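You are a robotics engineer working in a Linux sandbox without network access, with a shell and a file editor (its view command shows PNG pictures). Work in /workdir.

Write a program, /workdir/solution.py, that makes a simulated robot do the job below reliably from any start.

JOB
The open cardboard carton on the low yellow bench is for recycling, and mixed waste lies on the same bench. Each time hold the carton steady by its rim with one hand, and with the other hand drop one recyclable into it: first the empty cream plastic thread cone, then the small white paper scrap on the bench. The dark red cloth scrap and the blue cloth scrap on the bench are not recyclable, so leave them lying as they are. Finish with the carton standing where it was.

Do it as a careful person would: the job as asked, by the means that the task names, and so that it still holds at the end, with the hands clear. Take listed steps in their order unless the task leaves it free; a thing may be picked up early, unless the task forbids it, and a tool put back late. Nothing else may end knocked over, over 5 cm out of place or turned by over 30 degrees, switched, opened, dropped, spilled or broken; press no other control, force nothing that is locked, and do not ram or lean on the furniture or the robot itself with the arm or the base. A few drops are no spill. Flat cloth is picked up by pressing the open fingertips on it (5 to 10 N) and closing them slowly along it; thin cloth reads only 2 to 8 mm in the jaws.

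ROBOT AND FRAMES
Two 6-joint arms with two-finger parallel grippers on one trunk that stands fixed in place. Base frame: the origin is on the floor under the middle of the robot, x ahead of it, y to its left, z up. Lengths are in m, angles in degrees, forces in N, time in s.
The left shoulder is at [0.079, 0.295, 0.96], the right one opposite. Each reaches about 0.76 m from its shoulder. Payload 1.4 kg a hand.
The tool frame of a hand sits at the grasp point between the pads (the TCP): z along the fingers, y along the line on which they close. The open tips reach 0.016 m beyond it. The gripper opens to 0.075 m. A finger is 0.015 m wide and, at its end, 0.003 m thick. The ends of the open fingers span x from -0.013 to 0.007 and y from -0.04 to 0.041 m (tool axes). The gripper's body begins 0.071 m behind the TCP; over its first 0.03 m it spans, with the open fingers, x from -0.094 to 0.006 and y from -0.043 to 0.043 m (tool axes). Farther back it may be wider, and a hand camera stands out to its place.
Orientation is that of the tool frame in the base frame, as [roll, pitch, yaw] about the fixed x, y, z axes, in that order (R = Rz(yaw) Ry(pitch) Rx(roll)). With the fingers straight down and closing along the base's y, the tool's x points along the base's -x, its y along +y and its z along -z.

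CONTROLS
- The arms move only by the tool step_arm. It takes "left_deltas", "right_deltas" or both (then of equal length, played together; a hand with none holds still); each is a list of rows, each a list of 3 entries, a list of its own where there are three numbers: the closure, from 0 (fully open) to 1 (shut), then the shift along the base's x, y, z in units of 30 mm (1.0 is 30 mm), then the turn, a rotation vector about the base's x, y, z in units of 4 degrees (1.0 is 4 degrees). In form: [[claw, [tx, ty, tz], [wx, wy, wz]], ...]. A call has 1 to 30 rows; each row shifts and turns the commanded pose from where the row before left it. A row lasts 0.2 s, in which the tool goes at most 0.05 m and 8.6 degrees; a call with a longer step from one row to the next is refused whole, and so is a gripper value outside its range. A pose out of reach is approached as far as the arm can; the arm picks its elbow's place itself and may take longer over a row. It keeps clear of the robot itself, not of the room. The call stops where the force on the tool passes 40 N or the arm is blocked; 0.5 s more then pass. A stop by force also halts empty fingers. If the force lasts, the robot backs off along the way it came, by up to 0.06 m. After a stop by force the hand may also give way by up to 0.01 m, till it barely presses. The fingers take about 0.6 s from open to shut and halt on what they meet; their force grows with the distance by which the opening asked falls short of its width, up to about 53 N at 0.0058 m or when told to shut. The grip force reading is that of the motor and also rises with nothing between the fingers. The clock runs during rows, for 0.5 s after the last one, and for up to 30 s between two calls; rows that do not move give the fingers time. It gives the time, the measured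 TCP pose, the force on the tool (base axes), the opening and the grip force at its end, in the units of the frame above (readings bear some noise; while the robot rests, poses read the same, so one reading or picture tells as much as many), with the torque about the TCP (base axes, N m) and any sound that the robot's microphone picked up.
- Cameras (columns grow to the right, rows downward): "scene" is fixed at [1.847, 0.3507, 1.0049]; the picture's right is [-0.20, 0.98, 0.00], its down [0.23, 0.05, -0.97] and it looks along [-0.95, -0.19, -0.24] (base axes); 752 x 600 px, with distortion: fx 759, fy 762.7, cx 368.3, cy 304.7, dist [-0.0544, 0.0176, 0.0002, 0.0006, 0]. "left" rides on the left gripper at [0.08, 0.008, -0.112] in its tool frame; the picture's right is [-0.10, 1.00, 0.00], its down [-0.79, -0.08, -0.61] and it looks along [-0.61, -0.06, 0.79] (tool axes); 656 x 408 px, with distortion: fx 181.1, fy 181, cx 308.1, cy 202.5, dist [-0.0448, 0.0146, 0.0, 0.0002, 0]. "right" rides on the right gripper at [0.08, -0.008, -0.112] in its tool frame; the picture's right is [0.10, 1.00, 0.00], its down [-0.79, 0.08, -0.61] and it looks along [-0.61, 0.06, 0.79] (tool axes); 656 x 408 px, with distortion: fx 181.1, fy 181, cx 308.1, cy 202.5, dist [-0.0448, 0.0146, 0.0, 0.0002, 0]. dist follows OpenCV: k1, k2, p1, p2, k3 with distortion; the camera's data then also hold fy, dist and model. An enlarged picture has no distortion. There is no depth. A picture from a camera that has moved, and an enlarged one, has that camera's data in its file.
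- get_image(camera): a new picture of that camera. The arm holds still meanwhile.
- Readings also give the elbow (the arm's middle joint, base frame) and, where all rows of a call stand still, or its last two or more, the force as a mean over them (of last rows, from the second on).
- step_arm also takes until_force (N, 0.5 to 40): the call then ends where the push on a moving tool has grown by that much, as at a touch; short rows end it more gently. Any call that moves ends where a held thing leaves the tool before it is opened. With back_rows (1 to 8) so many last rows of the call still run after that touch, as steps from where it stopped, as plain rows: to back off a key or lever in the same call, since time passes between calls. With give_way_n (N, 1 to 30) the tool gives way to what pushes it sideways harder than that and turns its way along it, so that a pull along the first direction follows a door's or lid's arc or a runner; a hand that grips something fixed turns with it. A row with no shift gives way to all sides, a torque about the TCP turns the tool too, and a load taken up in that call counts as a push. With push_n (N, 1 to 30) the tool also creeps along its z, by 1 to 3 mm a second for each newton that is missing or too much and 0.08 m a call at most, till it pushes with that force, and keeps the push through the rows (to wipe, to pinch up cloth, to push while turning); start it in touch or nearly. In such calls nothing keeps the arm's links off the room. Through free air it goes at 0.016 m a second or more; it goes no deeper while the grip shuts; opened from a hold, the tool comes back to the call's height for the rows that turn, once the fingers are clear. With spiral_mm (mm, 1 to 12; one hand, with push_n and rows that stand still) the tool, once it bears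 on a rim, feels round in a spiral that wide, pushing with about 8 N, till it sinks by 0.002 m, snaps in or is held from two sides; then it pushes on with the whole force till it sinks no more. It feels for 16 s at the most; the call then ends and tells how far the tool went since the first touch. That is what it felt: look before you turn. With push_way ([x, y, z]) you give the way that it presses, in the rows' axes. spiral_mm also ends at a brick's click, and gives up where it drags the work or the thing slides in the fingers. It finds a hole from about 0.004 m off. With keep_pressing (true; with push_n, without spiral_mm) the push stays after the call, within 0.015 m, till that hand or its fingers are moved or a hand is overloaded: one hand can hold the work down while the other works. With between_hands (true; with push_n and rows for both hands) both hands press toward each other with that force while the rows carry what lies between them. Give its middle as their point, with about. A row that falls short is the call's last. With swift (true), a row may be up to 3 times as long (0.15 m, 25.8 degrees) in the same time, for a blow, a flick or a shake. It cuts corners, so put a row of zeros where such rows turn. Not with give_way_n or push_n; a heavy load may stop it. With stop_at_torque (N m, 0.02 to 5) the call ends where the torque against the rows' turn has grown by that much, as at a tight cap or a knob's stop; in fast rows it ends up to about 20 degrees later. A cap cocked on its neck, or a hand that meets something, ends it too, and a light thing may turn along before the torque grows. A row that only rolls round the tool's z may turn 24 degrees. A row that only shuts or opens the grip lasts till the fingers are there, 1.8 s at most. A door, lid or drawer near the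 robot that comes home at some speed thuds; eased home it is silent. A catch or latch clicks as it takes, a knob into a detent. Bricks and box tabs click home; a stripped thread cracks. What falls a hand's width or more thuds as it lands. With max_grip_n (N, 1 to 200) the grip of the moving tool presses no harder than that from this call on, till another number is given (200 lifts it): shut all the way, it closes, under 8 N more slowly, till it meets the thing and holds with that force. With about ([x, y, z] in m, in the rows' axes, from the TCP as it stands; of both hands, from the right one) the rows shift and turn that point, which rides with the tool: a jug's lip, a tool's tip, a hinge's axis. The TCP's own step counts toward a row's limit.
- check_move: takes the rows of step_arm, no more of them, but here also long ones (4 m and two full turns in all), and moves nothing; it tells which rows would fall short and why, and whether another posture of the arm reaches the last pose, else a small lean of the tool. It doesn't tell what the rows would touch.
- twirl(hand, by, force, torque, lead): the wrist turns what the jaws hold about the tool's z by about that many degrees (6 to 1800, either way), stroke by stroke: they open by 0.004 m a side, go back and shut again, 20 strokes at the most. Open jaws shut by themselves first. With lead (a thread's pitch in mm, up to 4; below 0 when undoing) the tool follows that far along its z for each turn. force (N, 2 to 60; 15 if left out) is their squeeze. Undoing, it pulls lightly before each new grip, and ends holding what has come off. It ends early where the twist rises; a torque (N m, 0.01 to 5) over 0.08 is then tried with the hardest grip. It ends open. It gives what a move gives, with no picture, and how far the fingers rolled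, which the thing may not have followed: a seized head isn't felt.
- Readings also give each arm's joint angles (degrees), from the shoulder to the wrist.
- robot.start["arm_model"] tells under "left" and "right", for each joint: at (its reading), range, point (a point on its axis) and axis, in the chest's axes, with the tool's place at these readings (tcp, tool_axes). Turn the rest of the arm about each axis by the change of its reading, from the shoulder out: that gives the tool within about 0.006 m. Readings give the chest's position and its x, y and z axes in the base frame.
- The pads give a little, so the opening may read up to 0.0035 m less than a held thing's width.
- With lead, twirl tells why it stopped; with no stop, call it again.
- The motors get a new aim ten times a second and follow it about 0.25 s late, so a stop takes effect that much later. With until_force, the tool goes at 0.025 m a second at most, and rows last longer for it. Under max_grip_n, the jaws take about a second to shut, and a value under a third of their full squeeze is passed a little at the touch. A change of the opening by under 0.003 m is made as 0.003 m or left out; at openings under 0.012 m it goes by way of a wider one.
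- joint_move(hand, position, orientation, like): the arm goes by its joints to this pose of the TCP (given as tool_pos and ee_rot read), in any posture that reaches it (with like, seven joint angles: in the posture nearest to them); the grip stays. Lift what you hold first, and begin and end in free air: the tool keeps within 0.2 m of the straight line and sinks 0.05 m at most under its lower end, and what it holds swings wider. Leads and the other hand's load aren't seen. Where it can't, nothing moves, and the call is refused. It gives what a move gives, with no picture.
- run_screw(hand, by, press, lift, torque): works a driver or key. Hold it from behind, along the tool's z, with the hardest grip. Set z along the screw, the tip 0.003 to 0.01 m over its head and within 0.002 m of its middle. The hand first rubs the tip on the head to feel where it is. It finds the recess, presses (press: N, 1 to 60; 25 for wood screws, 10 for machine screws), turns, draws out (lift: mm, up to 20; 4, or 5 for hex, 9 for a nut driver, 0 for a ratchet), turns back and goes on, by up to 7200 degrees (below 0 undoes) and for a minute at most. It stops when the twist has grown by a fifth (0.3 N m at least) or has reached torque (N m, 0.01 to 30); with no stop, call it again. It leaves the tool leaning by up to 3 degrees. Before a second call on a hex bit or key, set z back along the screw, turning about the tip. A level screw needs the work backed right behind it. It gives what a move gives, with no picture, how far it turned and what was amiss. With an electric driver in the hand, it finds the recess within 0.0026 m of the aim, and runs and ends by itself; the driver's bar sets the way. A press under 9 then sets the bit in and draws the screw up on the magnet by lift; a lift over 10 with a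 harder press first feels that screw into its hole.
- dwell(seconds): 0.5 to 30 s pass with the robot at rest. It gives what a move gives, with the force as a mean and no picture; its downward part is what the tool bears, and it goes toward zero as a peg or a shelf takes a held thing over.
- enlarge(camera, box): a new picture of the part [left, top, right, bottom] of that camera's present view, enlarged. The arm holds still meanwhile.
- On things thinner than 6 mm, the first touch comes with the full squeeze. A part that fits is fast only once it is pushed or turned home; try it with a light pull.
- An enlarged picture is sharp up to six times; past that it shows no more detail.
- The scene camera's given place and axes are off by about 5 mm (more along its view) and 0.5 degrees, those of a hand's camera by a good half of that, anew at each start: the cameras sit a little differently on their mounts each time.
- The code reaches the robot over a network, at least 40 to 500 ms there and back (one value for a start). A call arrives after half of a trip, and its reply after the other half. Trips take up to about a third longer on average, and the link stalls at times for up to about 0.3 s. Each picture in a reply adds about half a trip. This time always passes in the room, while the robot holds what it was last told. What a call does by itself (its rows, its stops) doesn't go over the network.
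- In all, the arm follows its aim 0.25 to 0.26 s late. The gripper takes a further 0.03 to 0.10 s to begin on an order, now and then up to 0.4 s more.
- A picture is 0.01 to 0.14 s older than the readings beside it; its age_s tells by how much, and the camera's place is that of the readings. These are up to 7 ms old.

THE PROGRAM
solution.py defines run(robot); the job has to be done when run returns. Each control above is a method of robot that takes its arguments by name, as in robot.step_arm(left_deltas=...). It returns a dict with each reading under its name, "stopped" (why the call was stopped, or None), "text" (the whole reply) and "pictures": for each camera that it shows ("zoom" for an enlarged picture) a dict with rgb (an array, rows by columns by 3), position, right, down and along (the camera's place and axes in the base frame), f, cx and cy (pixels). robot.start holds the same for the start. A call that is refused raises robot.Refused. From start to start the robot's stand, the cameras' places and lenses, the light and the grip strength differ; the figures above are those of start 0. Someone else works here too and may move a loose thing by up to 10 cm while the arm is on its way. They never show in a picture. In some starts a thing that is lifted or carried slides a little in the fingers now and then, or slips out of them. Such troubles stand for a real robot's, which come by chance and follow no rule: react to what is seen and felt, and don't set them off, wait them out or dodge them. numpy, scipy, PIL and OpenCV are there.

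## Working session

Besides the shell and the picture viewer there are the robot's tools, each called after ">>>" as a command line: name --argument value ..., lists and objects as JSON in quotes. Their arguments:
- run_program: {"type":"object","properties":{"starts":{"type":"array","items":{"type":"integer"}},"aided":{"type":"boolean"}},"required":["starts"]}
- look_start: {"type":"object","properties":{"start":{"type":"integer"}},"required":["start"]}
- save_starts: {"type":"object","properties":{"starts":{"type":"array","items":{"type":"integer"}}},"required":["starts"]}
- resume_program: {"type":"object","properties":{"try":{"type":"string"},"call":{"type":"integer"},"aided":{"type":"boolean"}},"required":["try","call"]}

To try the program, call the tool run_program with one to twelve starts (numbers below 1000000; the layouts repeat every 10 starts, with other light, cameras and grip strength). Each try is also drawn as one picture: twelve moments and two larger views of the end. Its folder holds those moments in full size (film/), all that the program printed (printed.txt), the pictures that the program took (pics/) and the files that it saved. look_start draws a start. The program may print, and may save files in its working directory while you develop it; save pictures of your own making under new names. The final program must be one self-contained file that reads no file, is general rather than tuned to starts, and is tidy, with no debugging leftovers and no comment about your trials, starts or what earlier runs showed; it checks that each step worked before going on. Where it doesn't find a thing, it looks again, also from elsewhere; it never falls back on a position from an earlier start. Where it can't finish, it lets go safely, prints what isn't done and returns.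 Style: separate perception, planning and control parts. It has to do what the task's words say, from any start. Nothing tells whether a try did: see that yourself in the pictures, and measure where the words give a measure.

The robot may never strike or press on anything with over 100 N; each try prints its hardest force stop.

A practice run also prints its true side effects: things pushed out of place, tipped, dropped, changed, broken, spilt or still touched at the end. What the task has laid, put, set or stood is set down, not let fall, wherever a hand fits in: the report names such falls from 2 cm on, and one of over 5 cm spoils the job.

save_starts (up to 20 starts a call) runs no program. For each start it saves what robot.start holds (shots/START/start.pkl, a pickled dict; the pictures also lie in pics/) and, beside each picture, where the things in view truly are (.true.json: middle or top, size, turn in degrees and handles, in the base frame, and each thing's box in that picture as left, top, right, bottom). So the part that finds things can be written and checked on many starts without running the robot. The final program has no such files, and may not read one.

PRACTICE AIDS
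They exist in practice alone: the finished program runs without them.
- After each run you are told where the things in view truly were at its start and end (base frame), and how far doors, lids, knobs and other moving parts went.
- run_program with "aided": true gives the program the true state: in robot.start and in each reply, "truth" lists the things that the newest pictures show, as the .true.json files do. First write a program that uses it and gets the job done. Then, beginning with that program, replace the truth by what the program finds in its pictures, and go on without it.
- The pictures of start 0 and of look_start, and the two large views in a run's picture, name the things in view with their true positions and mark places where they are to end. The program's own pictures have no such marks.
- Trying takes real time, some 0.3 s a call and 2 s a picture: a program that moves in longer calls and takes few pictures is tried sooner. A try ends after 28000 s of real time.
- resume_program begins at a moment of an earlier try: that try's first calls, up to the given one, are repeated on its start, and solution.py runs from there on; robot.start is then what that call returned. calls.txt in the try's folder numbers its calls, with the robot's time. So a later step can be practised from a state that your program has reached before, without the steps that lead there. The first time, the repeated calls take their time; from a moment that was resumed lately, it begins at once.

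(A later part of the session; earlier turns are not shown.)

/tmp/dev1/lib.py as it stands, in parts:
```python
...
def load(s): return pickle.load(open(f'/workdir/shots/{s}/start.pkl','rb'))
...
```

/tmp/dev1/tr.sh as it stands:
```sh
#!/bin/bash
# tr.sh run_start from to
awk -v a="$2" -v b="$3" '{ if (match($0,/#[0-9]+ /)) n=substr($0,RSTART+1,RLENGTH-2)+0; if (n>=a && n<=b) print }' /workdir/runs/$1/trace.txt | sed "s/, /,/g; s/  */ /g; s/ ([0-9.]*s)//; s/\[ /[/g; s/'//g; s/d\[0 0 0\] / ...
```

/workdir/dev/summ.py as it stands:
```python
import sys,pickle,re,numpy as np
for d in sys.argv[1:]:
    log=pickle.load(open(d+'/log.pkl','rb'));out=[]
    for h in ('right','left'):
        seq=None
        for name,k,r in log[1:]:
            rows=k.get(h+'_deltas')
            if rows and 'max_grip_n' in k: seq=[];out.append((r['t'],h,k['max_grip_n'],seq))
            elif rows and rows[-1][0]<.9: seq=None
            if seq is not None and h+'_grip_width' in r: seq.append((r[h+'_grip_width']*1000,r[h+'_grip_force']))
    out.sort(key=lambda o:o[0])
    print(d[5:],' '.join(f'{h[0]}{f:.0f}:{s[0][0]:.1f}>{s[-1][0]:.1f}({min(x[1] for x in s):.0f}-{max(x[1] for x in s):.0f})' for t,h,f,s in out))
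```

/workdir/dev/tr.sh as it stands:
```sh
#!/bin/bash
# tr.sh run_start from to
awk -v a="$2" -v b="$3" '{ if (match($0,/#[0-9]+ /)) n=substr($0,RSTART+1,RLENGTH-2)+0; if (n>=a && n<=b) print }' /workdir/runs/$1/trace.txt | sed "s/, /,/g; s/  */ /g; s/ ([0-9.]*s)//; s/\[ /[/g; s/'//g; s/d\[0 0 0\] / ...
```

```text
truly, at the end (base frame, m): open thread carton middle [0.422, 0.029, 0.501], turned -84.0 degrees; empty thread cone middle [0.405, 0.069, 0.427], turned -81.0 degrees; paper scrap middle [0.512, 0.077, 0.408], turned -119.0 degrees; cloth scrap middle [0.49, 0.25, 0.403], turned -90.0 degrees; cloth scrap middle [0.529, 0.18, 0.403], turned -90.0 degrees; coverstitch machine power switch middle [0.35, 0.39, 0.639], turned to 0.0 degrees (shut 0.0, open 90.0); coverstitch machine looper cover middle [0.19, 0.478, 0.772], turned to 0.0 degrees (shut 0.0, open 85.0); bundle bench middle [0.445, 0.035, 0.29], turned -90.0 degrees
truly, parts that move: coverstitch machine power switch turns from 0 (shut) to 90 (open) degrees: 0 at the start, 0 to 0 on the way, 0 at the end; coverstitch machine looper cover turns from 0 (shut) to 85 (open) degrees: 0 at the start, 0 to 0 on the way, 0 at the end

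start 114: the program ran to its end; ended at 148 s after 81 calls; force stops 0; side effects: none; picture: runs/015_start114/film.png
truly, at the start (base frame, m): open thread carton middle [0.522, 0.028, 0.501], turned -84.0 degrees; empty thread cone middle [0.48, -0.13, 0.457], turned -90.0 degrees; paper scrap middle [0.47, 0.22, 0.404], turned -90.0 degrees; cloth scrap middle [0.59, 0.25, 0.403], turned -90.0 degrees; cloth scrap middle [0.629, 0.18, 0.403], turned -90.0 degrees; coverstitch machine stitch dial middle [0.42, 0.5, 0.88], turned to 70.0 degrees (shut 0.0, open 140.0); coverstitch machine third tension knob middle [0.36, 0.509, 0.999], turned to 90.0 degrees (shut 0.0, open 180.0); coverstitch machine second tension knob middle [0.31, 0.509, 1.002], turned to 90.0 degrees (shut 0.0, open 180.0); coverstitch machine looper cover middle [0.29, 0.478, 0.772], turned to 0.0 degrees (shut 0.0, open 85.0); coverstitch machine first tension knob middle [0.26, 0.509, 1.005], turned to 90.0 degrees (shut 0.0, open 180.0); coverstitch machine power switch middle [0.45, 0.39, 0.639], turned to 0.0 degrees (shut 0.0, open 90.0); coverstitch machine hand wheel middle [0.497, 0.57, 0.93], turned to -0.0 degrees (shut 0.0, open 360.0); coverstitch machine needle bar middle [0.17, 0.55, 0.886], slid to 0.0 (shut 0.0, open 0.024); coverstitch machine presser foot middle [0.17, 0.565, 0.863], slid to 0.012 (shut 0.0, open 0.012)
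truly, at the end (base frame, m): open thread carton middle [0.521, 0.026, 0.501], turned -84.0 degrees; empty thread cone middle [0.633, 0.063, 0.461], turned -91.0 degrees; paper scrap middle [0.54, 0.109, 0.408], turned 111.0 degrees; cloth scrap middle [0.59, 0.25, 0.403], turned -90.0 degrees; cloth scrap middle [0.629, 0.18, 0.403], turned -90.0 degrees; coverstitch machine power switch middle [0.45, 0.39, 0.639], turned to 0.0 degrees (shut 0.0, open 90.0); coverstitch machine looper cover middle [0.29, 0.478, 0.772], turned to 0.0 degrees (shut 0.0, open 85.0); coverstitch machine stitch dial middle [0.42, 0.5, 0.88], turned to 70.0 degrees (shut 0.0, open 140.0); coverstitch machine hand wheel middle [0.497, 0.57, 0.93], turned to -0.0 degrees (shut 0.0, open 360.0); coverstitch machine third tension knob middle [0.36, 0.509, 0.999], turned to 90.0 degrees (shut 0.0, open 180.0); coverstitch machine second tension knob middle [0.31, 0.509, 1.002], turned to 90.0 degrees (shut 0.0, open 180.0); bundle bench middle [0.545, 0.035, 0.29], turned -90.0 degrees; coverstitch machine first tension knob middle [0.26, 0.509, 1.005], turned to 90.0 degrees (shut 0.0, open 180.0)
truly, parts that move: coverstitch machine stitch dial turns from 0 (shut) to 140 (open) degrees: 70 at the start, 70 to 70 on the way, 70 at the end; coverstitch machine third tension knob turns from 0 (shut) to 180 (open) degrees: 90 at the start, 90 to 90 on the way, 90 at the end; coverstitch machine second tension knob turns from 0 (shut) to 180 (open) degrees: 90 at the start, 90 to 90 on the way, 90 at the end; coverstitch machine looper cover turns from 0 (shut) to 85 (open) degrees: 0 at the start, 0 to 0 on the way, 0 at the end; coverstitch machine first tension knob turns from 0 (shut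) to 180 (open) degrees: 90 at the start, 90 to 90 on the way, 90 at the end; coverstitch machine power switch turns from 0 (shut) to 90 (open) degrees: 0 at the start, 0 to 0 on the way, 0 at the end; coverstitch machine hand wheel turns from 0 (shut) to 360 (open) degrees: -0 at the start, -0 to -0 on the way, -0 at the end; coverstitch machine needle bar slides from 0 (shut) to 24 (open) mm: 0 at the start, 0 to 0 on the way, 0 at the end

start 115: the program ran to its end; ended at 161 s after 85 calls; force stops 0; side effects: none; picture: runs/015_start115/film.png
truly, at the start (base frame, m): open thread carton middle [0.472, 0.028, 0.501], turned -84.0 degrees; empty thread cone middle [0.43, -0.13, 0.457], turned -90.0 degrees; paper scrap middle [0.42, 0.22, 0.404], turned -90.0 degrees; cloth scrap middle [0.54, 0.25, 0.403], turned -90.0 degrees; cloth scrap middle [0.579, 0.18, 0.403], turned -90.0 degrees; coverstitch machine stitch dial middle [0.37, 0.5, 0.88], turned to 70.0 degrees (shut 0.0, open 140.0); coverstitch machine looper cover middle [0.24, 0.478, 0.772], turned to 0.0 degrees (shut 0.0, open 85.0); coverstitch machine power switch middle [0.4, 0.39, 0.639], turned to 0.0 degrees (shut 0.0, open 90.0); coverstitch machine first tension knob middle [0.21, 0.509, 1.005], turned to 90.0 degrees (shut 0.0, open 180.0); coverstitch machine hand wheel middle [0.447, 0.57, 0.93], turned to -0.0 degrees (shut 0.0, open 360.0); coverstitch machine needle bar middle [0.12, 0.55, 0.886], slid to 0.0 (shut 0.0, open 0.024); coverstitch machine presser foot middle [0.12, 0.565, 0.863], slid to 0.012 (shut 0.0, open 0.012)
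truly, at the end (base frame, m): open thread carton middle [0.472, 0.03, 0.501], turned -84.0 degrees; empty thread cone middle [0.576, 0.085, 0.461], turned -107.0 degrees; paper scrap middle [0.538, 0.033, 0.408], turned 21.0 degrees; cloth scrap middle [0.54, 0.25, 0.403], turned -90.0 degrees; cloth scrap middle [0.579, 0.18, 0.403], turned -90.0 degrees; coverstitch machine power switch middle [0.4, 0.39, 0.639], turned to 0.0 degrees (shut 0.0, open 90.0); coverstitch machine looper cover middle [0.24, 0.478, 0.772], turned to 0.0 degrees (shut 0.0, open 85.0); coverstitch machine stitch dial middle [0.37, 0.5, 0.88], turned to 70.0 degrees (shut 0.0, open 140.0); bundle bench middle [0.495, 0.035, 0.29], turned -90.0 degrees; coverstitch machine first tension knob middle [0.21, 0.509, 1.005], turned to 90.0 degrees (shut 0.0, open 180.0)
truly, parts that move: coverstitch machine stitch dial turns from 0 (shut) to 140 (open) degrees: 70 at the start, 70 to 70 on the way, 70 at the end; coverstitch machine looper cover turns from 0 (shut) to 85 (open) degrees: 0 at the start, 0 to 0 on the way, 0 at the end; coverstitch machine power switch turns from 0 (shut) to 90 (open) degrees: 0 at the start, 0 to 0 on the way, 0 at the end; coverstitch machine first tension knob turns from 0 (shut) to 180 (open) degrees: 90 at the start, 90 to 90 on the way, 90 at the end; coverstitch machine hand wheel turns from 0 (shut) to 360 (open) degrees: -0 at the start, -0 to -0 on the way, -0 at the end; coverstitch machine needle bar slides from 0 (shut) to 24 (open) mm: 0 at the start, 0 to 0 on the way, 0 at the end; coverstitch machine presser foot slides from 0 (shut) to 12 (open) mm: 12 at the start, 12 to 12 on the way, 12 at the end

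start 116: the program ran to its end; ended at 146 s after 77 calls; force stops 0; side effects: none; picture: runs/015_start116/film.png
truly, at the start (base frame, m): open thread carton middle [0.422, 0.028, 0.501], turned -84.0 degrees; empty thread cone middle [0.38, -0.13, 0.457], turned -90.0 degrees; paper scrap middle [0.37, 0.22, 0.404], turned -90.0 degrees; cloth scrap middle [0.49, 0.25, 0.403], turned -90.0 degrees; cloth scrap middle [0.529, 0.18, 0.403], turned -90.0 degrees; coverstitch machine power switch middle [0.35, 0.39, 0.639], turned to 0.0 degrees (shut 0.0, open 90.0); coverstitch machine stitch dial middle [0.32, 0.5, 0.88], turned to 70.0 degrees (shut 0.0, open 140.0); coverstitch machine looper cover middle [0.19, 0.478, 0.772], turned to 0.0 degrees (shut 0.0, open 85.0); coverstitch machine third tension knob middle [0.26, 0.509, 0.999], turned to 90.0 degrees (shut 0.0, open 180.0); coverstitch machine second tension knob middle [0.21, 0.509, 1.002], turned to 90.0 degrees (shut 0.0, open 180.0); coverstitch machine hand wheel middle [0.397, 0.57, 0.93], turned to -0.0 degrees (shut 0.0, open 360.0); coverstitch machine first tension knob middle [0.16, 0.509, 1.005], turned to 90.0 degrees (shut 0.0, open 180.0); coverstitch machine needle bar middle [0.07, 0.55, 0.886], slid to 0.0 (shut 0.0, open 0.024)
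truly, at the end (base frame, m): open thread carton middle [0.421, 0.027, 0.501], turned -84.0 degrees; empty thread cone middle [0.394, 0.08, 0.426], turned -102.0 degrees; paper scrap middle [0.504, 0.073, 0.408], turned -119.0 degrees; cloth scrap middle [0.49, 0.25, 0.403], turned -90.0 degrees; cloth scrap middle [0.529, 0.18, 0.403], turned -90.0 degrees; coverstitch machine power switch middle [0.35, 0.39, 0.639], turned to 0.0 degrees (shut 0.0, open 90.0); coverstitch machine looper cover middle [0.19, 0.478, 0.772], turned to 0.0 degrees (shut 0.0, open 85.0); coverstitch machine stitch dial middle [0.32, 0.5, 0.88], turned to 70.0 degrees (shut 0.0, open 140.0); coverstitch machine third tension knob middle [0.26, 0.509, 0.999], turned to 90.0 degrees (shut 0.0, open 180.0); coverstitch machine second tension knob middle [0.21, 0.509, 1.002], turned to 90.0 degrees (shut 0.0, open 180.0); bundle bench middle [0.445, 0.035, 0.29], turned -90.0 degrees; coverstitch machine first tension knob middle [0.16, 0.509, 1.005], turned to 90.0 degrees (shut 0.0, open 180.0)
truly, parts that move: coverstitch machine power switch turns from 0 (shut) to 90 (open) degrees: 0 at the start, 0 to 0 on the way, 0 at the end; coverstitch machine stitch dial turns from 0 (shut) to 140 (open) degrees: 70 at the start, 70 to 70 on the way, 70 at the end; coverstitch machine looper cover turns from 0 (shut) to 85 (open) degrees: 0 at the start, 0 to 0 on the way, 0 at the end; coverstitch machine third tension knob turns from 0 (shut) to 180 (open) degrees: 90 at the start, 90 to 90 on the way, 90 at the end; coverstitch machine second tension knob turns from 0 (shut) to 180 (open) degrees: 90 at the start, 90 to 90 on the way, 90 at the end; coverstitch machine hand wheel turns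 from 0 (shut) to 360 (open) degrees: -0 at the start, -0 to -0 on the way, -0 at the end; coverstitch machine first tension knob turns from 0 (shut) to 180 (open) degrees: 90 at the start, 90 to 90 on the way, 90 at the end; coverstitch machine needle bar slides from 0 (shut) to 24 (open) mm: 0 at the start, 0 to 0 on the way, 0 at the end
Starting over with the thread cone: the right arm was stopped: stopped in row 20 (right hand): the held thing left the tool; the commanded pose is now the measured one.

start 117: the program ran to its end; ended at 157 s after 81 calls; force stops 0; side effects: none; picture: runs/015_start117/film.png
truly, at the start (base frame, m): open thread carton middle [0.522, 0.028, 0.501], turned -84.0 degrees; empty thread cone middle [0.48, -0.13, 0.457], turned -90.0 degrees; paper scrap middle [0.47, 0.22, 0.404], turned -90.0 degrees; cloth scrap middle [0.59, 0.25, 0.403], turned -90.0 degrees; cloth scrap middle [0.629, 0.18, 0.403], turned -90.0 degrees; coverstitch machine power switch middle [0.45, 0.39, 0.639], turned to 0.0 degrees (shut 0.0, open 90.0); coverstitch machine looper cover middle [0.29, 0.478, 0.772], turned to 0.0 degrees (shut 0.0, open 85.0); coverstitch machine stitch dial middle [0.42, 0.5, 0.88], turned to 70.0 degrees (shut 0.0, open 140.0); coverstitch machine third tension knob middle [0.36, 0.509, 0.999], turned to 90.0 degrees (shut 0.0, open 180.0); coverstitch machine second tension knob middle [0.31, 0.509, 1.002], turned to 90.0 degrees (shut 0.0, open 180.0); coverstitch machine first tension knob middle [0.26, 0.509, 1.005], turned to 90.0 degrees (shut 0.0, open 180.0); coverstitch machine needle bar middle [0.17, 0.55, 0.886], slid to 0.0 (shut 0.0, open 0.024); coverstitch machine hand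 wheel middle [0.497, 0.57, 0.93], turned to -0.0 degrees (shut 0.0, open 360.0); coverstitch machine presser foot middle [0.17, 0.565, 0.863], slid to 0.012 (shut 0.0, open 0.012)
truly, at the end (base frame, m): open thread carton middle [0.521, 0.029, 0.501], turned -84.0 degrees; empty thread cone middle [0.632, 0.077, 0.461], turned -97.0 degrees; paper scrap middle [0.58, 0.103, 0.408], turned -41.0 degrees; cloth scrap middle [0.59, 0.25, 0.403], turned -90.0 degrees; cloth scrap middle [0.629, 0.18, 0.403], turned -90.0 degrees; coverstitch machine power switch middle [0.45, 0.39, 0.639], turned to 0.0 degrees (shut 0.0, open 90.0); coverstitch machine looper cover middle [0.29, 0.478, 0.772], turned to 0.0 degrees (shut 0.0, open 85.0); coverstitch machine stitch dial middle [0.42, 0.5, 0.88], turned to 70.0 degrees (shut 0.0, open 140.0); coverstitch machine hand wheel middle [0.497, 0.57, 0.93], turned to -0.0 degrees (shut 0.0, open 360.0); coverstitch machine third tension knob middle [0.36, 0.509, 0.999], turned to 90.0 degrees (shut 0.0, open 180.0); coverstitch machine second tension knob middle [0.31, 0.509, 1.002], turned to 90.0 degrees (shut 0.0, open 180.0); bundle bench middle [0.545, 0.035, 0.29], turned -90.0 degrees; coverstitch machine first tension knob middle [0.26, 0.509, 1.005], turned to 90.0 degrees (shut 0.0, open 180.0)
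truly, parts that move: coverstitch machine power switch turns from 0 (shut) to 90 (open) degrees: 0 at the start, 0 to 0 on the way, 0 at the end; coverstitch machine looper cover turns from 0 (shut) to 85 (open) degrees: 0 at the start, 0 to 0 on the way, 0 at the end; coverstitch machine stitch dial turns from 0 (shut) to 140 (open) degrees: 70 at the start, 70 to 70 on the way, 70 at the end; coverstitch machine third tension knob turns from 0 (shut) to 180 (open) degrees: 90 at the start, 90 to 90 on the way, 90 at the end; coverstitch machine second tension knob turns from 0 (shut) to 180 (open) degrees: 90 at the start, 90 to 90 on the way, 90 at the end; coverstitch machine first tension knob turns from 0 (shut) to 180 (open) degrees: 90 at the start, 90 to 90 on the way, 90 at the end; coverstitch machine needle bar slides from 0 (shut) to 24 (open) mm: 0 at the start, 0 to 0 on the way, 0 at the end; coverstitch machine hand wheel turns from 0 (shut) to 360 (open) degrees: -0 at the start, -0 to -0 on the way, -0 at the end

start 118: the program ran to its end; ended at 185 s after 95 calls; force stops 0; side effects: none; picture: runs/015_start118/film.png
truly, at the start (base frame, m): open thread carton middle [0.472, 0.028, 0.501], turned -84.0 degrees; empty thread cone middle [0.43, -0.13, 0.457], turned -90.0 degrees; paper scrap middle [0.42, 0.22, 0.404], turned -90.0 degrees; cloth scrap middle [0.54, 0.25, 0.403], turned -90.0 degrees; cloth scrap middle [0.579, 0.18, 0.403], turned -90.0 degrees; coverstitch machine power switch middle [0.4, 0.39, 0.639], turned to 0.0 degrees (shut 0.0, open 90.0); coverstitch machine stitch dial middle [0.37, 0.5, 0.88], turned to 70.0 degrees (shut 0.0, open 140.0); coverstitch machine looper cover middle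 [0.24, 0.478, 0.772], turned to 0.0 degrees (shut 0.0, open 85.0); coverstitch machine third tension knob middle [0.31, 0.509, 0.999], turned to 90.0 degrees (shut 0.0, open 180.0); coverstitch machine second tension knob middle [0.26, 0.509, 1.002], turned to 90.0 degrees (shut 0.0, open 180.0); coverstitch machine first tension knob middle [0.21, 0.509, 1.005], turned to 90.0 degrees (shut 0.0, open 180.0); coverstitch machine needle bar middle [0.12, 0.55, 0.886], slid to 0.0 (shut 0.0, open 0.024); coverstitch machine presser foot middle [0.12, 0.565, 0.863], slid to 0.012 (shut 0.0, open 0.012)
truly, at the end (base frame, m): open thread carton middle [0.472, 0.029, 0.501], turned -84.0 degrees; empty thread cone middle [0.552, 0.07, 0.461], turned -67.0 degrees; paper scrap middle [0.497, 0.169, 0.404], turned 74.0 degrees; cloth scrap middle [0.54, 0.25, 0.403], turned -90.0 degrees; cloth scrap middle [0.579, 0.18, 0.403], turned -90.0 degrees; coverstitch machine power switch middle [0.4, 0.39, 0.639], turned to 0.0 degrees (shut 0.0, open 90.0); coverstitch machine looper cover middle [0.24, 0.478, 0.772], turned to 0.0 degrees (shut 0.0, open 85.0); coverstitch machine stitch dial middle [0.37, 0.5, 0.88], turned to 70.0 degrees (shut 0.0, open 140.0); coverstitch machine third tension knob middle [0.31, 0.509, 0.999], turned to 90.0 degrees (shut 0.0, open 180.0); coverstitch machine second tension knob middle [0.26, 0.509, 1.002], turned to 90.0 degrees (shut 0.0, open 180.0); bundle bench middle [0.495, 0.035, 0.29], turned -90.0 degrees; coverstitch machine first tension knob middle [0.21, 0.509, 1.005], turned to 90.0 degrees (shut 0.0, open 180.0); coverstitch machine needle bar middle [0.12, 0.55, 0.886], slid to 0.0 (shut 0.0, open 0.024)
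truly, parts that move: coverstitch machine power switch turns from 0 (shut) to 90 (open) degrees: 0 at the start, 0 to 0 on the way, 0 at the end; coverstitch machine stitch dial turns from 0 (shut) to 140 (open) degrees: 70 at the start, 70 to 70 on the way, 70 at the end; coverstitch machine looper cover turns from 0 (shut) to 85 (open) degrees: 0 at the start, 0 to 0 on the way, 0 at the end; coverstitch machine third tension knob turns from 0 (shut) to 180 (open) degrees: 90 at the start, 90 to 90 on the way, 90 at the end; coverstitch machine second tension knob turns from 0 (shut) to 180 (open) degrees: 90 at the start, 90 to 90 on the way, 90 at the end; coverstitch machine first tension knob turns from 0 (shut) to 180 (open) degrees: 90 at the start, 90 to 90 on the way, 90 at the end; coverstitch machine needle bar slides from 0 (shut) to 24 (open) mm: 0 at the start, 0 to 0 on the way, 0 at the end; coverstitch machine presser foot slides from 0 (shut) to 12 (open) mm: 12 at the start, 12 to 12 on the way, 12 at the end
Starting over with the paper scrap: the left arm was stopped: stopped in row 16 (left hand): the held thing left the tool; the commanded pose is now the measured one.
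Starting over with the paper scrap: there is no clear pose within reach to take the paper scrap.
Starting over with the paper scrap: there is no clear pose within reach to take the paper scrap.
Starting over with the paper scrap: there is no clear pose within reach to take the paper scrap.
Starting over with the paper scrap: there is no clear pose within reach to take the paper scrap.
Starting over with the paper scrap: there is no clear pose within reach to take the paper scrap.
Starting over with the paper scrap: there is no clear pose within reach to take the paper scrap.
Stopped, because the paper scrap could not be brought into the carton. Not in the carton: the paper scrap.

start 119: the program ran to its end; ended at 145 s after 87 calls; force stops 0; side effects: none; picture: runs/015_start119/film.png
truly, at the start (base frame, m): open thread carton middle [0.522, 0.028, 0.501], turned -84.0 degrees; empty thread cone middle [0.48, -0.13, 0.457], turned -90.0 degrees; paper scrap middle [0.47, 0.22, 0.404], turned -90.0 degrees; cloth scrap middle [0.59, 0.25, 0.403], turned -90.0 degrees; cloth scrap middle [0.629, 0.18, 0.403], turned -90.0 degrees; coverstitch machine stitch dial middle [0.42, 0.5, 0.88], turned to 70.0 degrees (shut 0.0, open 140.0); coverstitch machine third tension knob middle [0.36, 0.509, 0.999], turned to 90.0 degrees (shut 0.0, open 180.0); coverstitch machine looper cover middle [0.29, 0.478, 0.772], turned to 0.0 degrees (shut 0.0, open 85.0); coverstitch machine second tension knob middle [0.31, 0.509, 1.002], turned to 90.0 degrees (shut 0.0, open 180.0); coverstitch machine first tension knob middle [0.26, 0.509, 1.005], turned to 90.0 degrees (shut 0.0, open 180.0); coverstitch machine power switch middle [0.45, 0.39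, 0.639], turned to 0.0 degrees (shut 0.0, open 90.0); coverstitch machine hand wheel middle [0.497, 0.57, 0.93], turned to -0.0 degrees (shut 0.0, open 360.0); coverstitch machine needle bar middle [0.17, 0.55, 0.886], slid to 0.0 (shut 0.0, open 0.024); coverstitch machine presser foot middle [0.17, 0.565, 0.863], slid to 0.012 (shut 0.0, open 0.012)
truly, at the end (base frame, m): open thread carton middle [0.522, 0.028, 0.501], turned -84.0 degrees; empty thread cone middle [0.628, 0.094, 0.461], turned -72.0 degrees; paper scrap middle [0.61, 0.05, 0.408], turned -114.0 degrees; cloth scrap middle [0.59, 0.25, 0.403], turned -90.0 degrees; cloth scrap middle [0.629, 0.18, 0.403], turned -90.0 degrees; coverstitch machine power switch middle [0.45, 0.39, 0.639], turned to 0.0 degrees (shut 0.0, open 90.0); coverstitch machine looper cover middle [0.29, 0.478, 0.772], turned to 0.0 degrees (shut 0.0, open 85.0); coverstitch machine stitch dial middle [0.42, 0.5, 0.88], turned to 70.0 degrees (shut 0.0, open 140.0); coverstitch machine third tension knob middle [0.36, 0.509, 0.999], turned to 90.0 degrees (shut 0.0, open 180.0); bundle bench middle [0.545, 0.035, 0.29], turned -90.0 degrees; coverstitch machine second tension knob middle [0.31, 0.509, 1.002], turned to 90.0 degrees (shut 0.0, open 180.0); coverstitch machine first tension knob middle [0.26, 0.509, 1.005], turned to 90.0 degrees (shut 0.0, open 180.0)
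truly, parts that move: coverstitch machine stitch dial turns from 0 (shut) to 140 (open) degrees: 70 at the start, 70 to 70 on the way, 70 at the end; coverstitch machine third tension knob turns from 0 (shut) to 180 (open) degrees: 90 at the start, 90 to 90 on the way, 90 at the end; coverstitch machine looper cover turns from 0 (shut) to 85 (open) degrees: 0 at the start, 0 to 0 on the way, 0 at the end; coverstitch machine second tension knob turns from 0 (shut) to 180 (open) degrees: 90 at the start, 90 to 90 on the way, 90 at the end; coverstitch machine first tension knob turns from 0 (shut) to 180 (open) degrees: 90 at the start, 90 to 90 on the way, 90 at the end; coverstitch machine power switch turns from 0 (shut) to 90 (open) degrees: 0 at the start, 0 to 0 on the way, 0 at the end; coverstitch machine hand wheel turns from 0 (shut) to 360 (open) degrees: -0 at the start, -0 to -0 on the way, -0 at the end; coverstitch machine needle bar slides from 0 (shut) to 24 (open) mm: 0 at the start, 0 to 0 on the way, 0 at the end

start 120: the program ran to its end; ended at 144 s after 81 calls; force stops 0; side effects: none; picture: runs/015_start120/film.png
truly, at the start (base frame, m): open thread carton middle [0.422, 0.028, 0.501], turned -84.0 degrees; empty thread cone middle [0.38, -0.13, 0.457], turned -90.0 degrees; paper scrap middle [0.37, 0.22, 0.404], turned -90.0 degrees; cloth scrap middle [0.49, 0.25, 0.403], turned -90.0 degrees; cloth scrap middle [0.529, 0.18, 0.403], turned -90.0 degrees; coverstitch machine stitch dial middle [0.32, 0.5, 0.88], turned to 70.0 degrees (shut 0.0, open 140.0); coverstitch machine third tension knob middle [0.26, 0.509, 0.999], turned to 90.0 degrees (shut 0.0, open 180.0); coverstitch machine power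 switch middle [0.35, 0.39, 0.639], turned to 0.0 degrees (shut 0.0, open 90.0); coverstitch machine second tension knob middle [0.21, 0.509, 1.002], turned to 90.0 degrees (shut 0.0, open 180.0); coverstitch machine looper cover middle [0.19, 0.478, 0.772], turned to 0.0 degrees (shut 0.0, open 85.0); coverstitch machine hand wheel middle [0.397, 0.57, 0.93], turned to -0.0 degrees (shut 0.0, open 360.0); coverstitch machine first tension knob middle [0.16, 0.509, 1.005], turned to 90.0 degrees (shut 0.0, open 180.0)
truly, at the end (base frame, m): open thread carton middle [0.423, 0.031, 0.501], turned -84.0 degrees; empty thread cone middle [0.418, 0.085, 0.427], turned -98.0 degrees; paper scrap middle [0.499, 0.086, 0.408], turned -80.0 degrees; cloth scrap middle [0.49, 0.25, 0.403], turned -90.0 degrees; cloth scrap middle [0.529, 0.18, 0.403], turned -90.0 degrees; coverstitch machine power switch middle [0.35, 0.39, 0.639], turned to 0.0 degrees (shut 0.0, open 90.0); coverstitch machine looper cover middle [0.19, 0.478, 0.772], turned to 0.0 degrees (shut 0.0, open 85.0); coverstitch machine stitch dial middle [0.32, 0.5, 0.88], turned to 70.0 degrees (shut 0.0, open 140.0); coverstitch machine third tension knob middle [0.26, 0.509, 0.999], turned to 90.0 degrees (shut 0.0, open 180.0); coverstitch machine hand wheel middle [0.397, 0.57, 0.93], turned to -0.0 degrees (shut 0.0, open 360.0); coverstitch machine second tension knob middle [0.21, 0.509, 1.002], turned to 90.0 degrees (shut 0.0, open 180.0); bundle bench middle [0.445, 0.035, 0.29], turned -90.0 degrees; coverstitch machine first tension knob middle [0.16, 0.509, 1.005], turned to 90.0 degrees (shut 0.0, open 180.0)
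truly, parts that move: coverstitch machine stitch dial turns from 0 (shut) to 140 (open) degrees: 70 at the start, 70 to 70 on the way, 70 at the end; coverstitch machine third tension knob turns from 0 (shut) to 180 (open) degrees: 90 at the start, 90 to 90 on the way, 90 at the end; coverstitch machine power switch turns from 0 (shut) to 90 (open) degrees: 0 at the start, 0 to 0 on the way, 0 at the end; coverstitch machine second tension knob turns from 0 (shut) to 180 (open) degrees: 90 at the start, 90 to 90 on the way, 90 at the end; coverstitch machine looper cover turns from 0 (shut) to 85 (open) degrees: 0 at the start, 0 to 0 on the way, 0 at the end; coverstitch machine hand wheel turns from 0 (shut) to 360 (open) degrees: -0 at the start, -0 to -0 on the way, -0 at the end; coverstitch machine first tension knob turns from 0 (shut) to 180 (open) degrees: 90 at the start, 90 to 90 on the way, 90 at the end

start 121: the program ran to its end; ended at 141 s after 82 calls; force stops 0; side effects: none; picture: runs/015_start121/film.png
truly, at the start (base frame, m): open thread carton middle [0.522, 0.028, 0.501], turned -84.0 degrees; empty thread cone middle [0.48, -0.13, 0.457], turned -90.0 degrees; paper scrap middle [0.47, 0.22, 0.404], turned -90.0 degrees; cloth scrap middle [0.59, 0.25, 0.403], turned -90.0 degrees; cloth scrap middle [0.629, 0.18, 0.403], turned -90.0 degrees; coverstitch machine power switch middle [0.45, 0.39, 0.639], turned to 0.0 degrees (shut 0.0, open 90.0); coverstitch machine looper cover middle [0.29, 0.478, 0.772], turned to 0.0 degrees (shut 0.0, open 85.0); coverstitch machine stitch dial middle [0.42, 0.5, 0.88], turned to 70.0 degrees (shut 0.0, open 140.0); coverstitch machine third tension knob middle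 [0.36, 0.509, 0.999], turned to 90.0 degrees (shut 0.0, open 180.0); coverstitch machine second tension knob middle [0.31, 0.509, 1.002], turned to 90.0 degrees (shut 0.0, open 180.0); coverstitch machine first tension knob middle [0.26, 0.509, 1.005], turned to 90.0 degrees (shut 0.0, open 180.0); coverstitch machine hand wheel middle [0.497, 0.57, 0.93], turned to -0.0 degrees (shut 0.0, open 360.0)
truly, at the end (base frame, m): open thread carton middle [0.522, 0.03, 0.501], turned -84.0 degrees; empty thread cone middle [0.634, 0.074, 0.461], turned -77.0 degrees; paper scrap middle [0.587, 0.088, 0.408], turned -120.0 degrees; cloth scrap middle [0.59, 0.25, 0.403], turned -90.0 degrees; cloth scrap middle [0.629, 0.18, 0.403], turned -90.0 degrees; coverstitch machine power switch middle [0.45, 0.39, 0.639], turned to 0.0 degrees (shut 0.0, open 90.0); coverstitch machine looper cover middle [0.29, 0.478, 0.772], turned to 0.0 degrees (shut 0.0, open 85.0); coverstitch machine stitch dial middle [0.42, 0.5, 0.88], turned to 70.0 degrees (shut 0.0, open 140.0); coverstitch machine hand wheel middle [0.497, 0.57, 0.93], turned to -0.0 degrees (shut 0.0, open 360.0); coverstitch machine third tension knob middle [0.36, 0.509, 0.999], turned to 90.0 degrees (shut 0.0, open 180.0); bundle bench middle [0.545, 0.035, 0.29], turned -90.0 degrees; coverstitch machine second tension knob middle [0.31, 0.509, 1.002], turned to 90.0 degrees (shut 0.0, open 180.0); coverstitch machine first tension knob middle [0.26, 0.509, 1.005], turned to 90.0 degrees (shut 0.0, open 180.0)
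truly, parts that move: coverstitch machine power switch turns from 0 (shut) to 90 (open) degrees: 0 at the start, 0 to 0 on the way, 0 at the end; coverstitch machine looper cover turns from 0 (shut) to 85 (open) degrees: 0 at the start, 0 to 0 on the way, 0 at the end; coverstitch machine stitch dial turns from 0 (shut) to 140 (open) degrees: 70 at the start, 70 to 70 on the way, 70 at the end; coverstitch machine third tension knob turns from 0 (shut) to 180 (open) degrees: 90 at the start, 90 to 90 on the way, 90 at the end; coverstitch machine second tension knob turns from 0 (shut) to 180 (open) degrees: 90 at the start, 90 to 90 on the way, 90 at the end; coverstitch machine first tension knob turns from 0 (shut) to 180 (open) degrees: 90 at the start, 90 to 90 on the way, 90 at the end; coverstitch machine hand wheel turns from 0 (shut) to 360 (open) degrees: -0 at the start, -0 to -0 on the way, -0 at the end
```

```bash
cd /workdir; dev/tr.sh 015_start112 11 32 | grep -v -E "^route|find_cloths|^look|^choose" | cut -c1-230; echo; grep -E "left the tool|^route|let go|find_thing" runs/015_start118/trace.txt | tail -22 | head -9 | sed 's/, /,/g' | cut -c1-150;  grep -B3 "left the tool" runs/015_start116/trace.txt | sed 's/, /,/g' | cut -c1-130; grep -h -E " l n2 c1.00.*7.5" runs/015*/trace.txt | awk '{$1="";print}' | sed 's/.*F\[/F[/' | cut -c1-50 | tr '\n' ';'
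```

```text
 #12 t24.1 l n1 c0.27 d[1 0 -1] p[0.4032,0.1184,0.5955] F[-1.6,1.6,2.9] w0.0549 g0.0 
 #13 t25.1 l n1 c0.27 d[0 0 -2] p[0.4036,0.1183,0.5932] F[-1.1,1.7,2.3] w0.0549 g0.0 
 #14 t29.0 l n2 c1.00 {max_grip_n: 7.5} p[0.4078,0.1177,0.5942] F[-0.2,-0.1,-1.6] w0.0033 g0.1 stopped in row 1 (left hand): the force on the tool passed its limit at 40 N (the readings are from after the stop)
 #15 t30.3 dwell [(0.0033,0.0),(0.075,0.1)] {stops so far: 1,the hardest at 40 N}
 #16 t32.6 dwell [(0.0033,0.1),(0.075,0.1)] {stops so far: 1,the hardest at 40 N}
find_thing #17 thread cone bench [-85.2 -185.3 0. ]
 #18 t36.3 l n2 c0.27 p[0.4078,0.1177,0.5942] F[0.8,-0.3,0.4] w0.0552 g0.0 {stops so far: 1,the hardest at 40 N}
 #19 t38.1 l n5 c0.27 d[0 0 60] p[0.4052,0.1196,0.6495] F[-0.6,0.8,-1.7] w0.0552 g0.0 {stops so far: 1,the hardest at 40 N}
 #20 t40.1 l n6 c0.27 d[1 106 82] p[0.4055,0.2233,0.7322] F[-5.2,0.7,0.7] w0.0552 g0.1 {stops so far: 1,the hardest at 40 N}
 #21 t41.4 l n2 c0.00 p[0.4065,0.2229,0.7327] F[0.6,-1.1,-0.9] w0.075 g0.1 {stops so far: 1,the hardest at 40 N}
 #22 t43.6 l n2 c0.27 p[0.4065,0.2223,0.7328] F[3.9,-0.2,-2.0] w0.054 g0.0 {stops so far: 1,the hardest at 40 N}
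 #23 t45.6 l n6 c0.27 d[-5 -105 -93] p[0.405,0.1172,0.6468] F[1.1,-1.6,3.0] w0.054 g0.1 {stops so far: 1,the hardest at 40 N}
carton_change [0.6 -1.7 -0. 0.2] q0.99
 #26 t50.0 l n1 c0.27 d[0 2 2] p[0.4039,0.1189,0.6456] F[1.3,-1.6,1.1] w0.054 g0.1 {stops so far: 1,the hardest at 40 N}
 #27 t51.8 l n5 c0.27 d[0 0 -50] p[0.4031,0.1196,0.5967] F[-1.4,0.8,2.9] w0.054 g0.1 {stops so far: 1,the hardest at 40 N}
 #29 t54.7 l n1 c0.27 d[1 -3 -2] p[0.4073,0.1161,0.596] F[-1.8,1.4,2.2] w0.054 g0.0 {stops so far: 1,the hardest at 40 N}
 #30 t55.7 l n1 c0.27 d[-2 2 -3] p[0.4056,0.1173,0.5938] F[0.4,1.5,2.5] w0.054 g0.0 {stops so far: 1,the hardest at 40 N}
 #31 t60.5 l n2 c1.00 {max_grip_n: 7.5} p[0.4056,0.1187,0.593] F[-0.8,-0.2,1.1] w0.003 g6.6 {stops so far: 1,the hardest at 40 N}
 #32 t61.8 dwell [(0.003,7.3),(0.075,0.1)] {stops so far: 1,the hardest at 40 N}
carton_change [-0.2 1. -0. -0. ] q0.98

route [[-94,-74,247]] gap 0.039 (0.0s)
route [[-78,164,74]] gap 0.023 (0.3s)
find_thing #55 paper scrap bench [-56.5 159.6   0. ] h84 (0.0s)
find_thing #58 paper scrap bench [-57.7 159.    0. ] h84 (0.0s)
choose let go over the carton: [ 40  15 200] h-30 t7 l0.0 open 0.0304 gap [0.018] (0.1s)
route [[-15,163,255],[40,15,255],[40,15,255]] gap 0.033 (0.5s)
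  #68 t132.7 l n17 c1.00 d[ 124 -134  210]  p[0.5141,0.1191,0.6602] F[0.8,-0.1,0.3] w0.0 g19.0 stopped in row 16 (left hand): the held thing left the 
route [[-70,170,340]] gap 0.051 (0.0s)
find_thing #72 paper scrap bench [ 11.8 102.2   0. ] h66 (0.0s)
  #25 t47.6 r n5 c1.00 d[-1 -5 43]  p[0.3651,-0.1412,0.5059] F[0.6,-0.1,-5.2] w0.0407 g11.3  
choose let go over the carton: [ 60   0 200] h34 t31 l0.0 open 0.0407 gap [0.02] (0.2s)
route [[-40,-192,317],[39,-14,317],[60,0,317]] gap 0.028 (0.4s)
  #26 t55.2 r n20 c1.00 d[133 206 198]  p[0.5051,0.0653,0.7139] F[5.7,4.6,-1.8] w0.0107 g0.1 stopped in row 20 (right hand): the h
F[-1.1, -0.1, 1.5] w0.0029 g6.8;F[1.7, 0.4, 0.1] w0.0028 g6.9;F[2.3, -0.8, 2.9] w0.0302 g6.7;F[-0.2, -0.1, -1.6] w0.0033 g0.1 stopped in row 1 ;F[-0.8, -0.2, 1.1] w0.003 g6.6 {'stops so far': '1;F[0.0, 0.7, 0.8] w0.0029 g6.5;F[-2.3, 1.5, 2.6] w0.0026 g58.1;F[-0.5, -1.0, 4.0] w0.0307 g4.1;F[-0.8, 0.3, 1.4] w0.003 g8.8;F[-1.8, 0.1, 7.5] w0.0304 g2.9;F[-0.6, 0.3, 0.8] w0.003 g8.1;F[-1.6, 1.3, 2.1] w0.0029 g6.9;F[-1.0, 0.3, 1.7] w0.0029 g7.4;F[-1.9, 0.6, 1.4] w0.003 g6.2;F[-0.9, 1.1, 2.5] w0.003 g6.1;F[-1.2, 0.5, 2.9] w0.0029 g7.2;
```

```bash
cd /workdir; grep -h -B1 -A1 -E "max_grip_n': 200" runs/011*/trace.txt | grep -E "200|dwell" | sed 's/, /,/g; s/{.max[^}]*}//; s/d\[0 0 0\]//' | cut -c1-110; python3 dev/summ.py runs/015_start114 runs/00[789]* | cut -d' ' -f1,2 | tr '\n' ' '; python3 - <<'EOF'
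import pickle
log=pickle.load(open('/workdir/runs/015_start114/log.pkl','rb'))
for i,(n,k,r) in enumerate(log):
    if 'max_grip_n' in k: print('\n',i,log[i-1][2]['t'],r['text'][:700]);break
EOF
```

```text
  #14 t23.6 l n2 c0.97   p[0.3389,0.1023,0.6075] F[-1.0,0.6,1.8] w0.0027 g6.2  
  #15 t24.8 dwell [(0.0027,6.5),(0.0749,0.0)] 
  #14 t21.2 l n2 c0.97   p[0.4428,0.1152,0.5986] F[-1.9,2.0,3.0] w0.003 g3.7  
  #15 t22.3 dwell [(0.003,3.7),(0.075,0.0)] 
  #13 t22.4 l n2 c0.97   p[0.3906,0.1174,0.6079] F[-0.9,1.6,3.0] w0.0033 g0.3  
  #14 t23.6 dwell [(0.0033,0.2),(0.075,0.0)] 
  #14 t23.1 l n2 c0.97   p[0.3376,0.105,0.605] F[-1.8,0.3,5.3] w0.0026 g51.3  
  #15 t24.3 dwell [(0.0026,51.2),(0.075,0.1)] 
  #15 t28.3 l n2 c0.97   p[0.4502,0.1244,0.5921] F[1.0,-0.3,1.0] w0.0025 g57.9 stopped in row 2 (left hand): t
  #16 t29.6 dwell [(0.0025,57.8),(0.075,0.0)] 
015_start114 l8:2.6>2.9(7-58) 007_start0 l6:2.9>2.9(6-8) 007_start2 l6:2.8>2.8(7-8) 007_start3 l6:2.9>2.9(6-7) 007_start7 l6:2.9>2.9(7-8) 008_start1 l6:2.9>2.9(7-8) 008_start10 l6:2.9>2.9(6-7) 008_start11 l6:3.1>3.1(6-8) 008_start12 l6:3.0>3.0(7-8) 008_start13 l6:2.9>2.9(6-7) 008_start14 l6:2.9>2.9(7-8) 008_start5 l6:2.9>2.9(7-8) 008_start6 l6:2.4>2.4(58-59) 008_start8 l6:2.5>2.5(58-59) 008_start9 l6:3.0>3.0(6-7) 009_start10 l6:2.9>2.9(6-8) 009_start101 l6:2.7>2.7(7-8) 009_start102 l6:2.9>2.9(7-8) 009_start103 l6:2.9>2.9(6-7) 009_start104 l6:2.7>2.9(7-8) 009_start12 l6:3.0>3.0(7-8) 
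 14 24.8 t: 29.2
left_tool_pos: [0.4556, 0.1229, 0.592]
left_ee_rot: [178.4, 23.6, -175.4]
left_contact_force: [-2.3, 1.5, 2.6]
left_mean force: [-1.65, 0.62, 2.25]
left_torque: [0.03, -0.06, 0.03]
left_grip_width: 0.0026
left_grip_force: 58.1
left_joint angles: [26.4, 69.4, 0.0, 95.8, -4.9, 103.3, 29.1]
left_elbow: [0.299, 0.1809, 1.0531]
right_tool_pos: [0.4893, -0.1035, 0.7487]
right_ee_rot: [178.7, 3.3, -179.3]
right_contact_force: [-6.4, -2.0, 0.3]
right_mean force: [-6.77, -2.3, 1.14]
right_torque: [0.07, -0.04, -0.05]
right_grip_width: 0.0749
right_grip_force: 0.1
right_joint angles: [22.6, 64.9, 0.0, 57.7, 54.0, 90.0, 21.9]
right_elbow: [0.2991, -0.1999, 1.0721]
left joints allow a turn about
```

```bash
cd /workdir; cat > solution.py <<'EOF'
def run(robot):
    def go(w, n=1, **k):
        r = robot.step_arm(left_deltas=[[1-w/75, [0,0,0], [0,0,0]]]*n, **k)
        return f"{w}>{r['left_grip_width']*1000:.1f}/{r['left_grip_force']:.0f}{'!' if r['stopped'] else ''}"
    for n in (1, 2):
        for first in (55, 14, 8):
            print(n, ' '.join(go(first, n)[len(str(first)):-2] + ':' + go(w, n) for w in (3, 2.8, 2.6, 2.4, 2.2, 2.0)))
    go(55)
EOF
```

```text
(no output)
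```

>>> resume_program --try "011_start23" --call 13

```text
start 23: the program ran to its end; ended at 128 s after 73 calls; force stops 0; side effects: none; picture: runs/016_start23/film.png
truly, at the start (base frame, m): open thread carton middle [0.422, 0.028, 0.501], turned -84.0 degrees; empty thread cone middle [0.38, -0.13, 0.457], turned -90.0 degrees; paper scrap middle [0.37, 0.22, 0.404], turned -90.0 degrees; cloth scrap middle [0.49, 0.25, 0.403], turned -90.0 degrees; cloth scrap middle [0.529, 0.18, 0.403], turned -90.0 degrees; coverstitch machine power switch middle [0.35, 0.39, 0.639], turned to 0.0 degrees (shut 0.0, open 90.0); coverstitch machine stitch dial middle [0.32, 0.5, 0.88], turned to 70.0 degrees (shut 0.0, open 140.0); coverstitch machine looper cover middle [0.19, 0.478, 0.772], turned to 0.0 degrees (shut 0.0, open 85.0); coverstitch machine third tension knob middle [0.26, 0.509, 0.999], turned to 90.0 degrees (shut 0.0, open 180.0); coverstitch machine second tension knob middle [0.21, 0.509, 1.002], turned to 90.0 degrees (shut 0.0, open 180.0); coverstitch machine hand wheel middle [0.397, 0.57, 0.93], turned to -0.0 degrees (shut 0.0, open 360.0); coverstitch machine first tension knob middle [0.16, 0.509, 1.005], turned to 90.0 degrees (shut 0.0, open 180.0)
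truly, at the end (base frame, m): open thread carton middle [0.42, 0.032, 0.501], turned -85.0 degrees; empty thread cone middle [0.38, -0.13, 0.457], turned -90.0 degrees; paper scrap middle [0.37, 0.22, 0.404], turned -90.0 degrees; cloth scrap middle [0.49, 0.25, 0.403], turned -90.0 degrees; cloth scrap middle [0.529, 0.18, 0.403], turned -90.0 degrees; coverstitch machine power switch middle [0.35, 0.39, 0.639], turned to 0.0 degrees (shut 0.0, open 90.0); bundle bench middle [0.445, 0.035, 0.29], turned -90.0 degrees; coverstitch machine looper cover middle [0.19, 0.478, 0.772], turned to 0.0 degrees (shut 0.0, open 85.0)
truly, parts that move: coverstitch machine power switch turns from 0 (shut) to 90 (open) degrees: 0 at the start, 0 to 0 on the way, 0 at the end; coverstitch machine stitch dial turns from 0 (shut) to 140 (open) degrees: 70 at the start, 70 to 70 on the way, 70 at the end; coverstitch machine looper cover turns from 0 (shut) to 85 (open) degrees: 0 at the start, 0 to 0 on the way, 0 at the end; coverstitch machine third tension knob turns from 0 (shut) to 180 (open) degrees: 90 at the start, 90 to 90 on the way, 90 at the end; coverstitch machine second tension knob turns from 0 (shut) to 180 (open) degrees: 90 at the start, 90 to 90 on the way, 90 at the end; coverstitch machine hand wheel turns from 0 (shut) to 360 (open) degrees: -0 at the start, -0 to -0 on the way, -0 at the end; coverstitch machine first tension knob turns from 0 (shut) to 180 (open) degrees: 90 at the start, 90 to 90 on the way, 90 at the end
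1 >55.0:3>3.2/4 >55.0:2.8>3.2/4 >54.6:2.6>3.2/5 >54.8:2.4>3.2/6 >55.2:2.2>2.6/51 >54.6:2.0>3.2/7
1 >14.0:3>3.2/5 >14.2:2.8>3.2/4 >14.2:2.6>3.2/3 >14.2:2.4>2.6/51 >13.6:2.2>2.6/51 >13.6:2.0>3.0/9
1 >8.0:3>3.6/0 >7.2:2.8>3.2/4 >8.4:2.6>2.6/51! >7.0:2.4>2.6/51 >7.0:2.2>3.0/8 >8.0:2.0>3.0/9
2 >55.2:3>3.2/0 >54.6:2.8>3.0/5 >54.6:2.6>3.0/6 >55.2:2.4>2.6/51! >55.4:2.2>3.0/6 >54.8:2.0>3.0/6
2 >14.0:3>4.0/0 >14.0:2.8>3.0/6 >14.0:2.6>3.0/5 >14.0:2.4>3.0/5 >14.0:2.2>3.0/5 >14.0:2.0>2.8/6
2 >8.0:3>3.0/3 >8.0:2.8>3.2/2 >8.2:2.6>3.0/4 >8.0:2.4>3.0/5 >8.0:2.2>3.0/6 >8.0:2.0>2.8/7
```

```bash
cd /workdir; cat > solution.py <<'EOF'
def run(robot):
    def go(w, n=2, **k):
        r = robot.step_arm(left_deltas=[[1-w/75, [0,0,0], [0,0,0]]]*n, **k)
        return f"{r['left_grip_force']:.0f}{'!' if r['stopped'] else ''}"
    for w, k in ((2.6, 200), (2.3, 200), (2.0, 200), (1.7, 200), (2.0, 7)):
        print(w, k, ' '.join((go(14), go(w, max_grip_n=k))[1] for _ in range(16)))
    go(55)
EOF
```

```text
(no output)
```

>>> resume_program --try "015_start112" --call 13

```text
start 112: the program ran to its end; ended at 253 s after 161 calls; force stops 0; side effects: none; picture: runs/017_start112/film.png
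truly, at the start (base frame, m): open thread carton middle [0.472, 0.028, 0.501], turned -84.0 degrees; empty thread cone middle [0.43, -0.13, 0.457], turned -90.0 degrees; paper scrap middle [0.42, 0.22, 0.404], turned -90.0 degrees; cloth scrap middle [0.54, 0.25, 0.403], turned -90.0 degrees; cloth scrap middle [0.579, 0.18, 0.403], turned -90.0 degrees; coverstitch machine stitch dial middle [0.37, 0.5, 0.88], turned to 70.0 degrees (shut 0.0, open 140.0); coverstitch machine third tension knob middle [0.31, 0.509, 0.999], turned to 90.0 degrees (shut 0.0, open 180.0); coverstitch machine second tension knob middle [0.26, 0.509, 1.002], turned to 90.0 degrees (shut 0.0, open 180.0); coverstitch machine looper cover middle [0.24, 0.478, 0.772], turned to 0.0 degrees (shut 0.0, open 85.0); coverstitch machine power switch middle [0.4, 0.39, 0.639], turned to 0.0 degrees (shut 0.0, open 90.0); coverstitch machine first tension knob middle [0.21, 0.509, 1.005], turned to 90.0 degrees (shut 0.0, open 180.0); coverstitch machine hand wheel middle [0.447, 0.57, 0.93], turned to -0.0 degrees (shut 0.0, open 360.0); coverstitch machine needle bar middle [0.12, 0.55, 0.886], slid to 0.0 (shut 0.0, open 0.024); coverstitch machine presser foot middle [0.12, 0.565, 0.863], slid to 0.012 (shut 0.0, open 0.012)
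truly, at the end (base frame, m): open thread carton middle [0.472, 0.026, 0.501], turned -84.0 degrees; empty thread cone middle [0.43, -0.13, 0.457], turned -90.0 degrees; paper scrap middle [0.42, 0.22, 0.404], turned -90.0 degrees; cloth scrap middle [0.54, 0.25, 0.403], turned -90.0 degrees; cloth scrap middle [0.579, 0.18, 0.403], turned -90.0 degrees; bundle bench middle [0.495, 0.035, 0.29], turned -90.0 degrees; coverstitch machine power switch middle [0.4, 0.39, 0.639], turned to 0.0 degrees (shut 0.0, open 90.0); coverstitch machine looper cover middle [0.24, 0.478, 0.772], turned to 0.0 degrees (shut 0.0, open 85.0)
truly, parts that move: coverstitch machine stitch dial turns from 0 (shut) to 140 (open) degrees: 70 at the start, 70 to 70 on the way, 70 at the end; coverstitch machine third tension knob turns from 0 (shut) to 180 (open) degrees: 90 at the start, 90 to 90 on the way, 90 at the end; coverstitch machine second tension knob turns from 0 (shut) to 180 (open) degrees: 90 at the start, 90 to 90 on the way, 90 at the end; coverstitch machine looper cover turns from 0 (shut) to 85 (open) degrees: 0 at the start, 0 to 0 on the way, 0 at the end; coverstitch machine power switch turns from 0 (shut) to 90 (open) degrees: 0 at the start, 0 to 0 on the way, 0 at the end; coverstitch machine first tension knob turns from 0 (shut) to 180 (open) degrees: 90 at the start, 90 to 90 on the way, 90 at the end; coverstitch machine hand wheel turns from 0 (shut) to 360 (open) degrees: -0 at the start, -0 to -0 on the way, -0 at the end; coverstitch machine needle bar slides from 0 (shut) to 24 (open) mm: 0 at the start, 0 to 0 on the way, 0 at the end
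2.6 200 6 6 6 6 6 6 6 5 6 5 6 6 6 6 6 6
2.3 200 6 6 6 6 6 5 6 6 6 6 6 6 6 6 6 6
2.0 200 6 5 6 6 5 6 6 6 6 6 6 6 6 5 6 7
1.7 200 8 6 7 6 7 6 7 7 7 7 6 7 6 7 6 7
2.0 7 0 7 0 7 0 7 0 7 0 7 7 0 7 0 7 0
```

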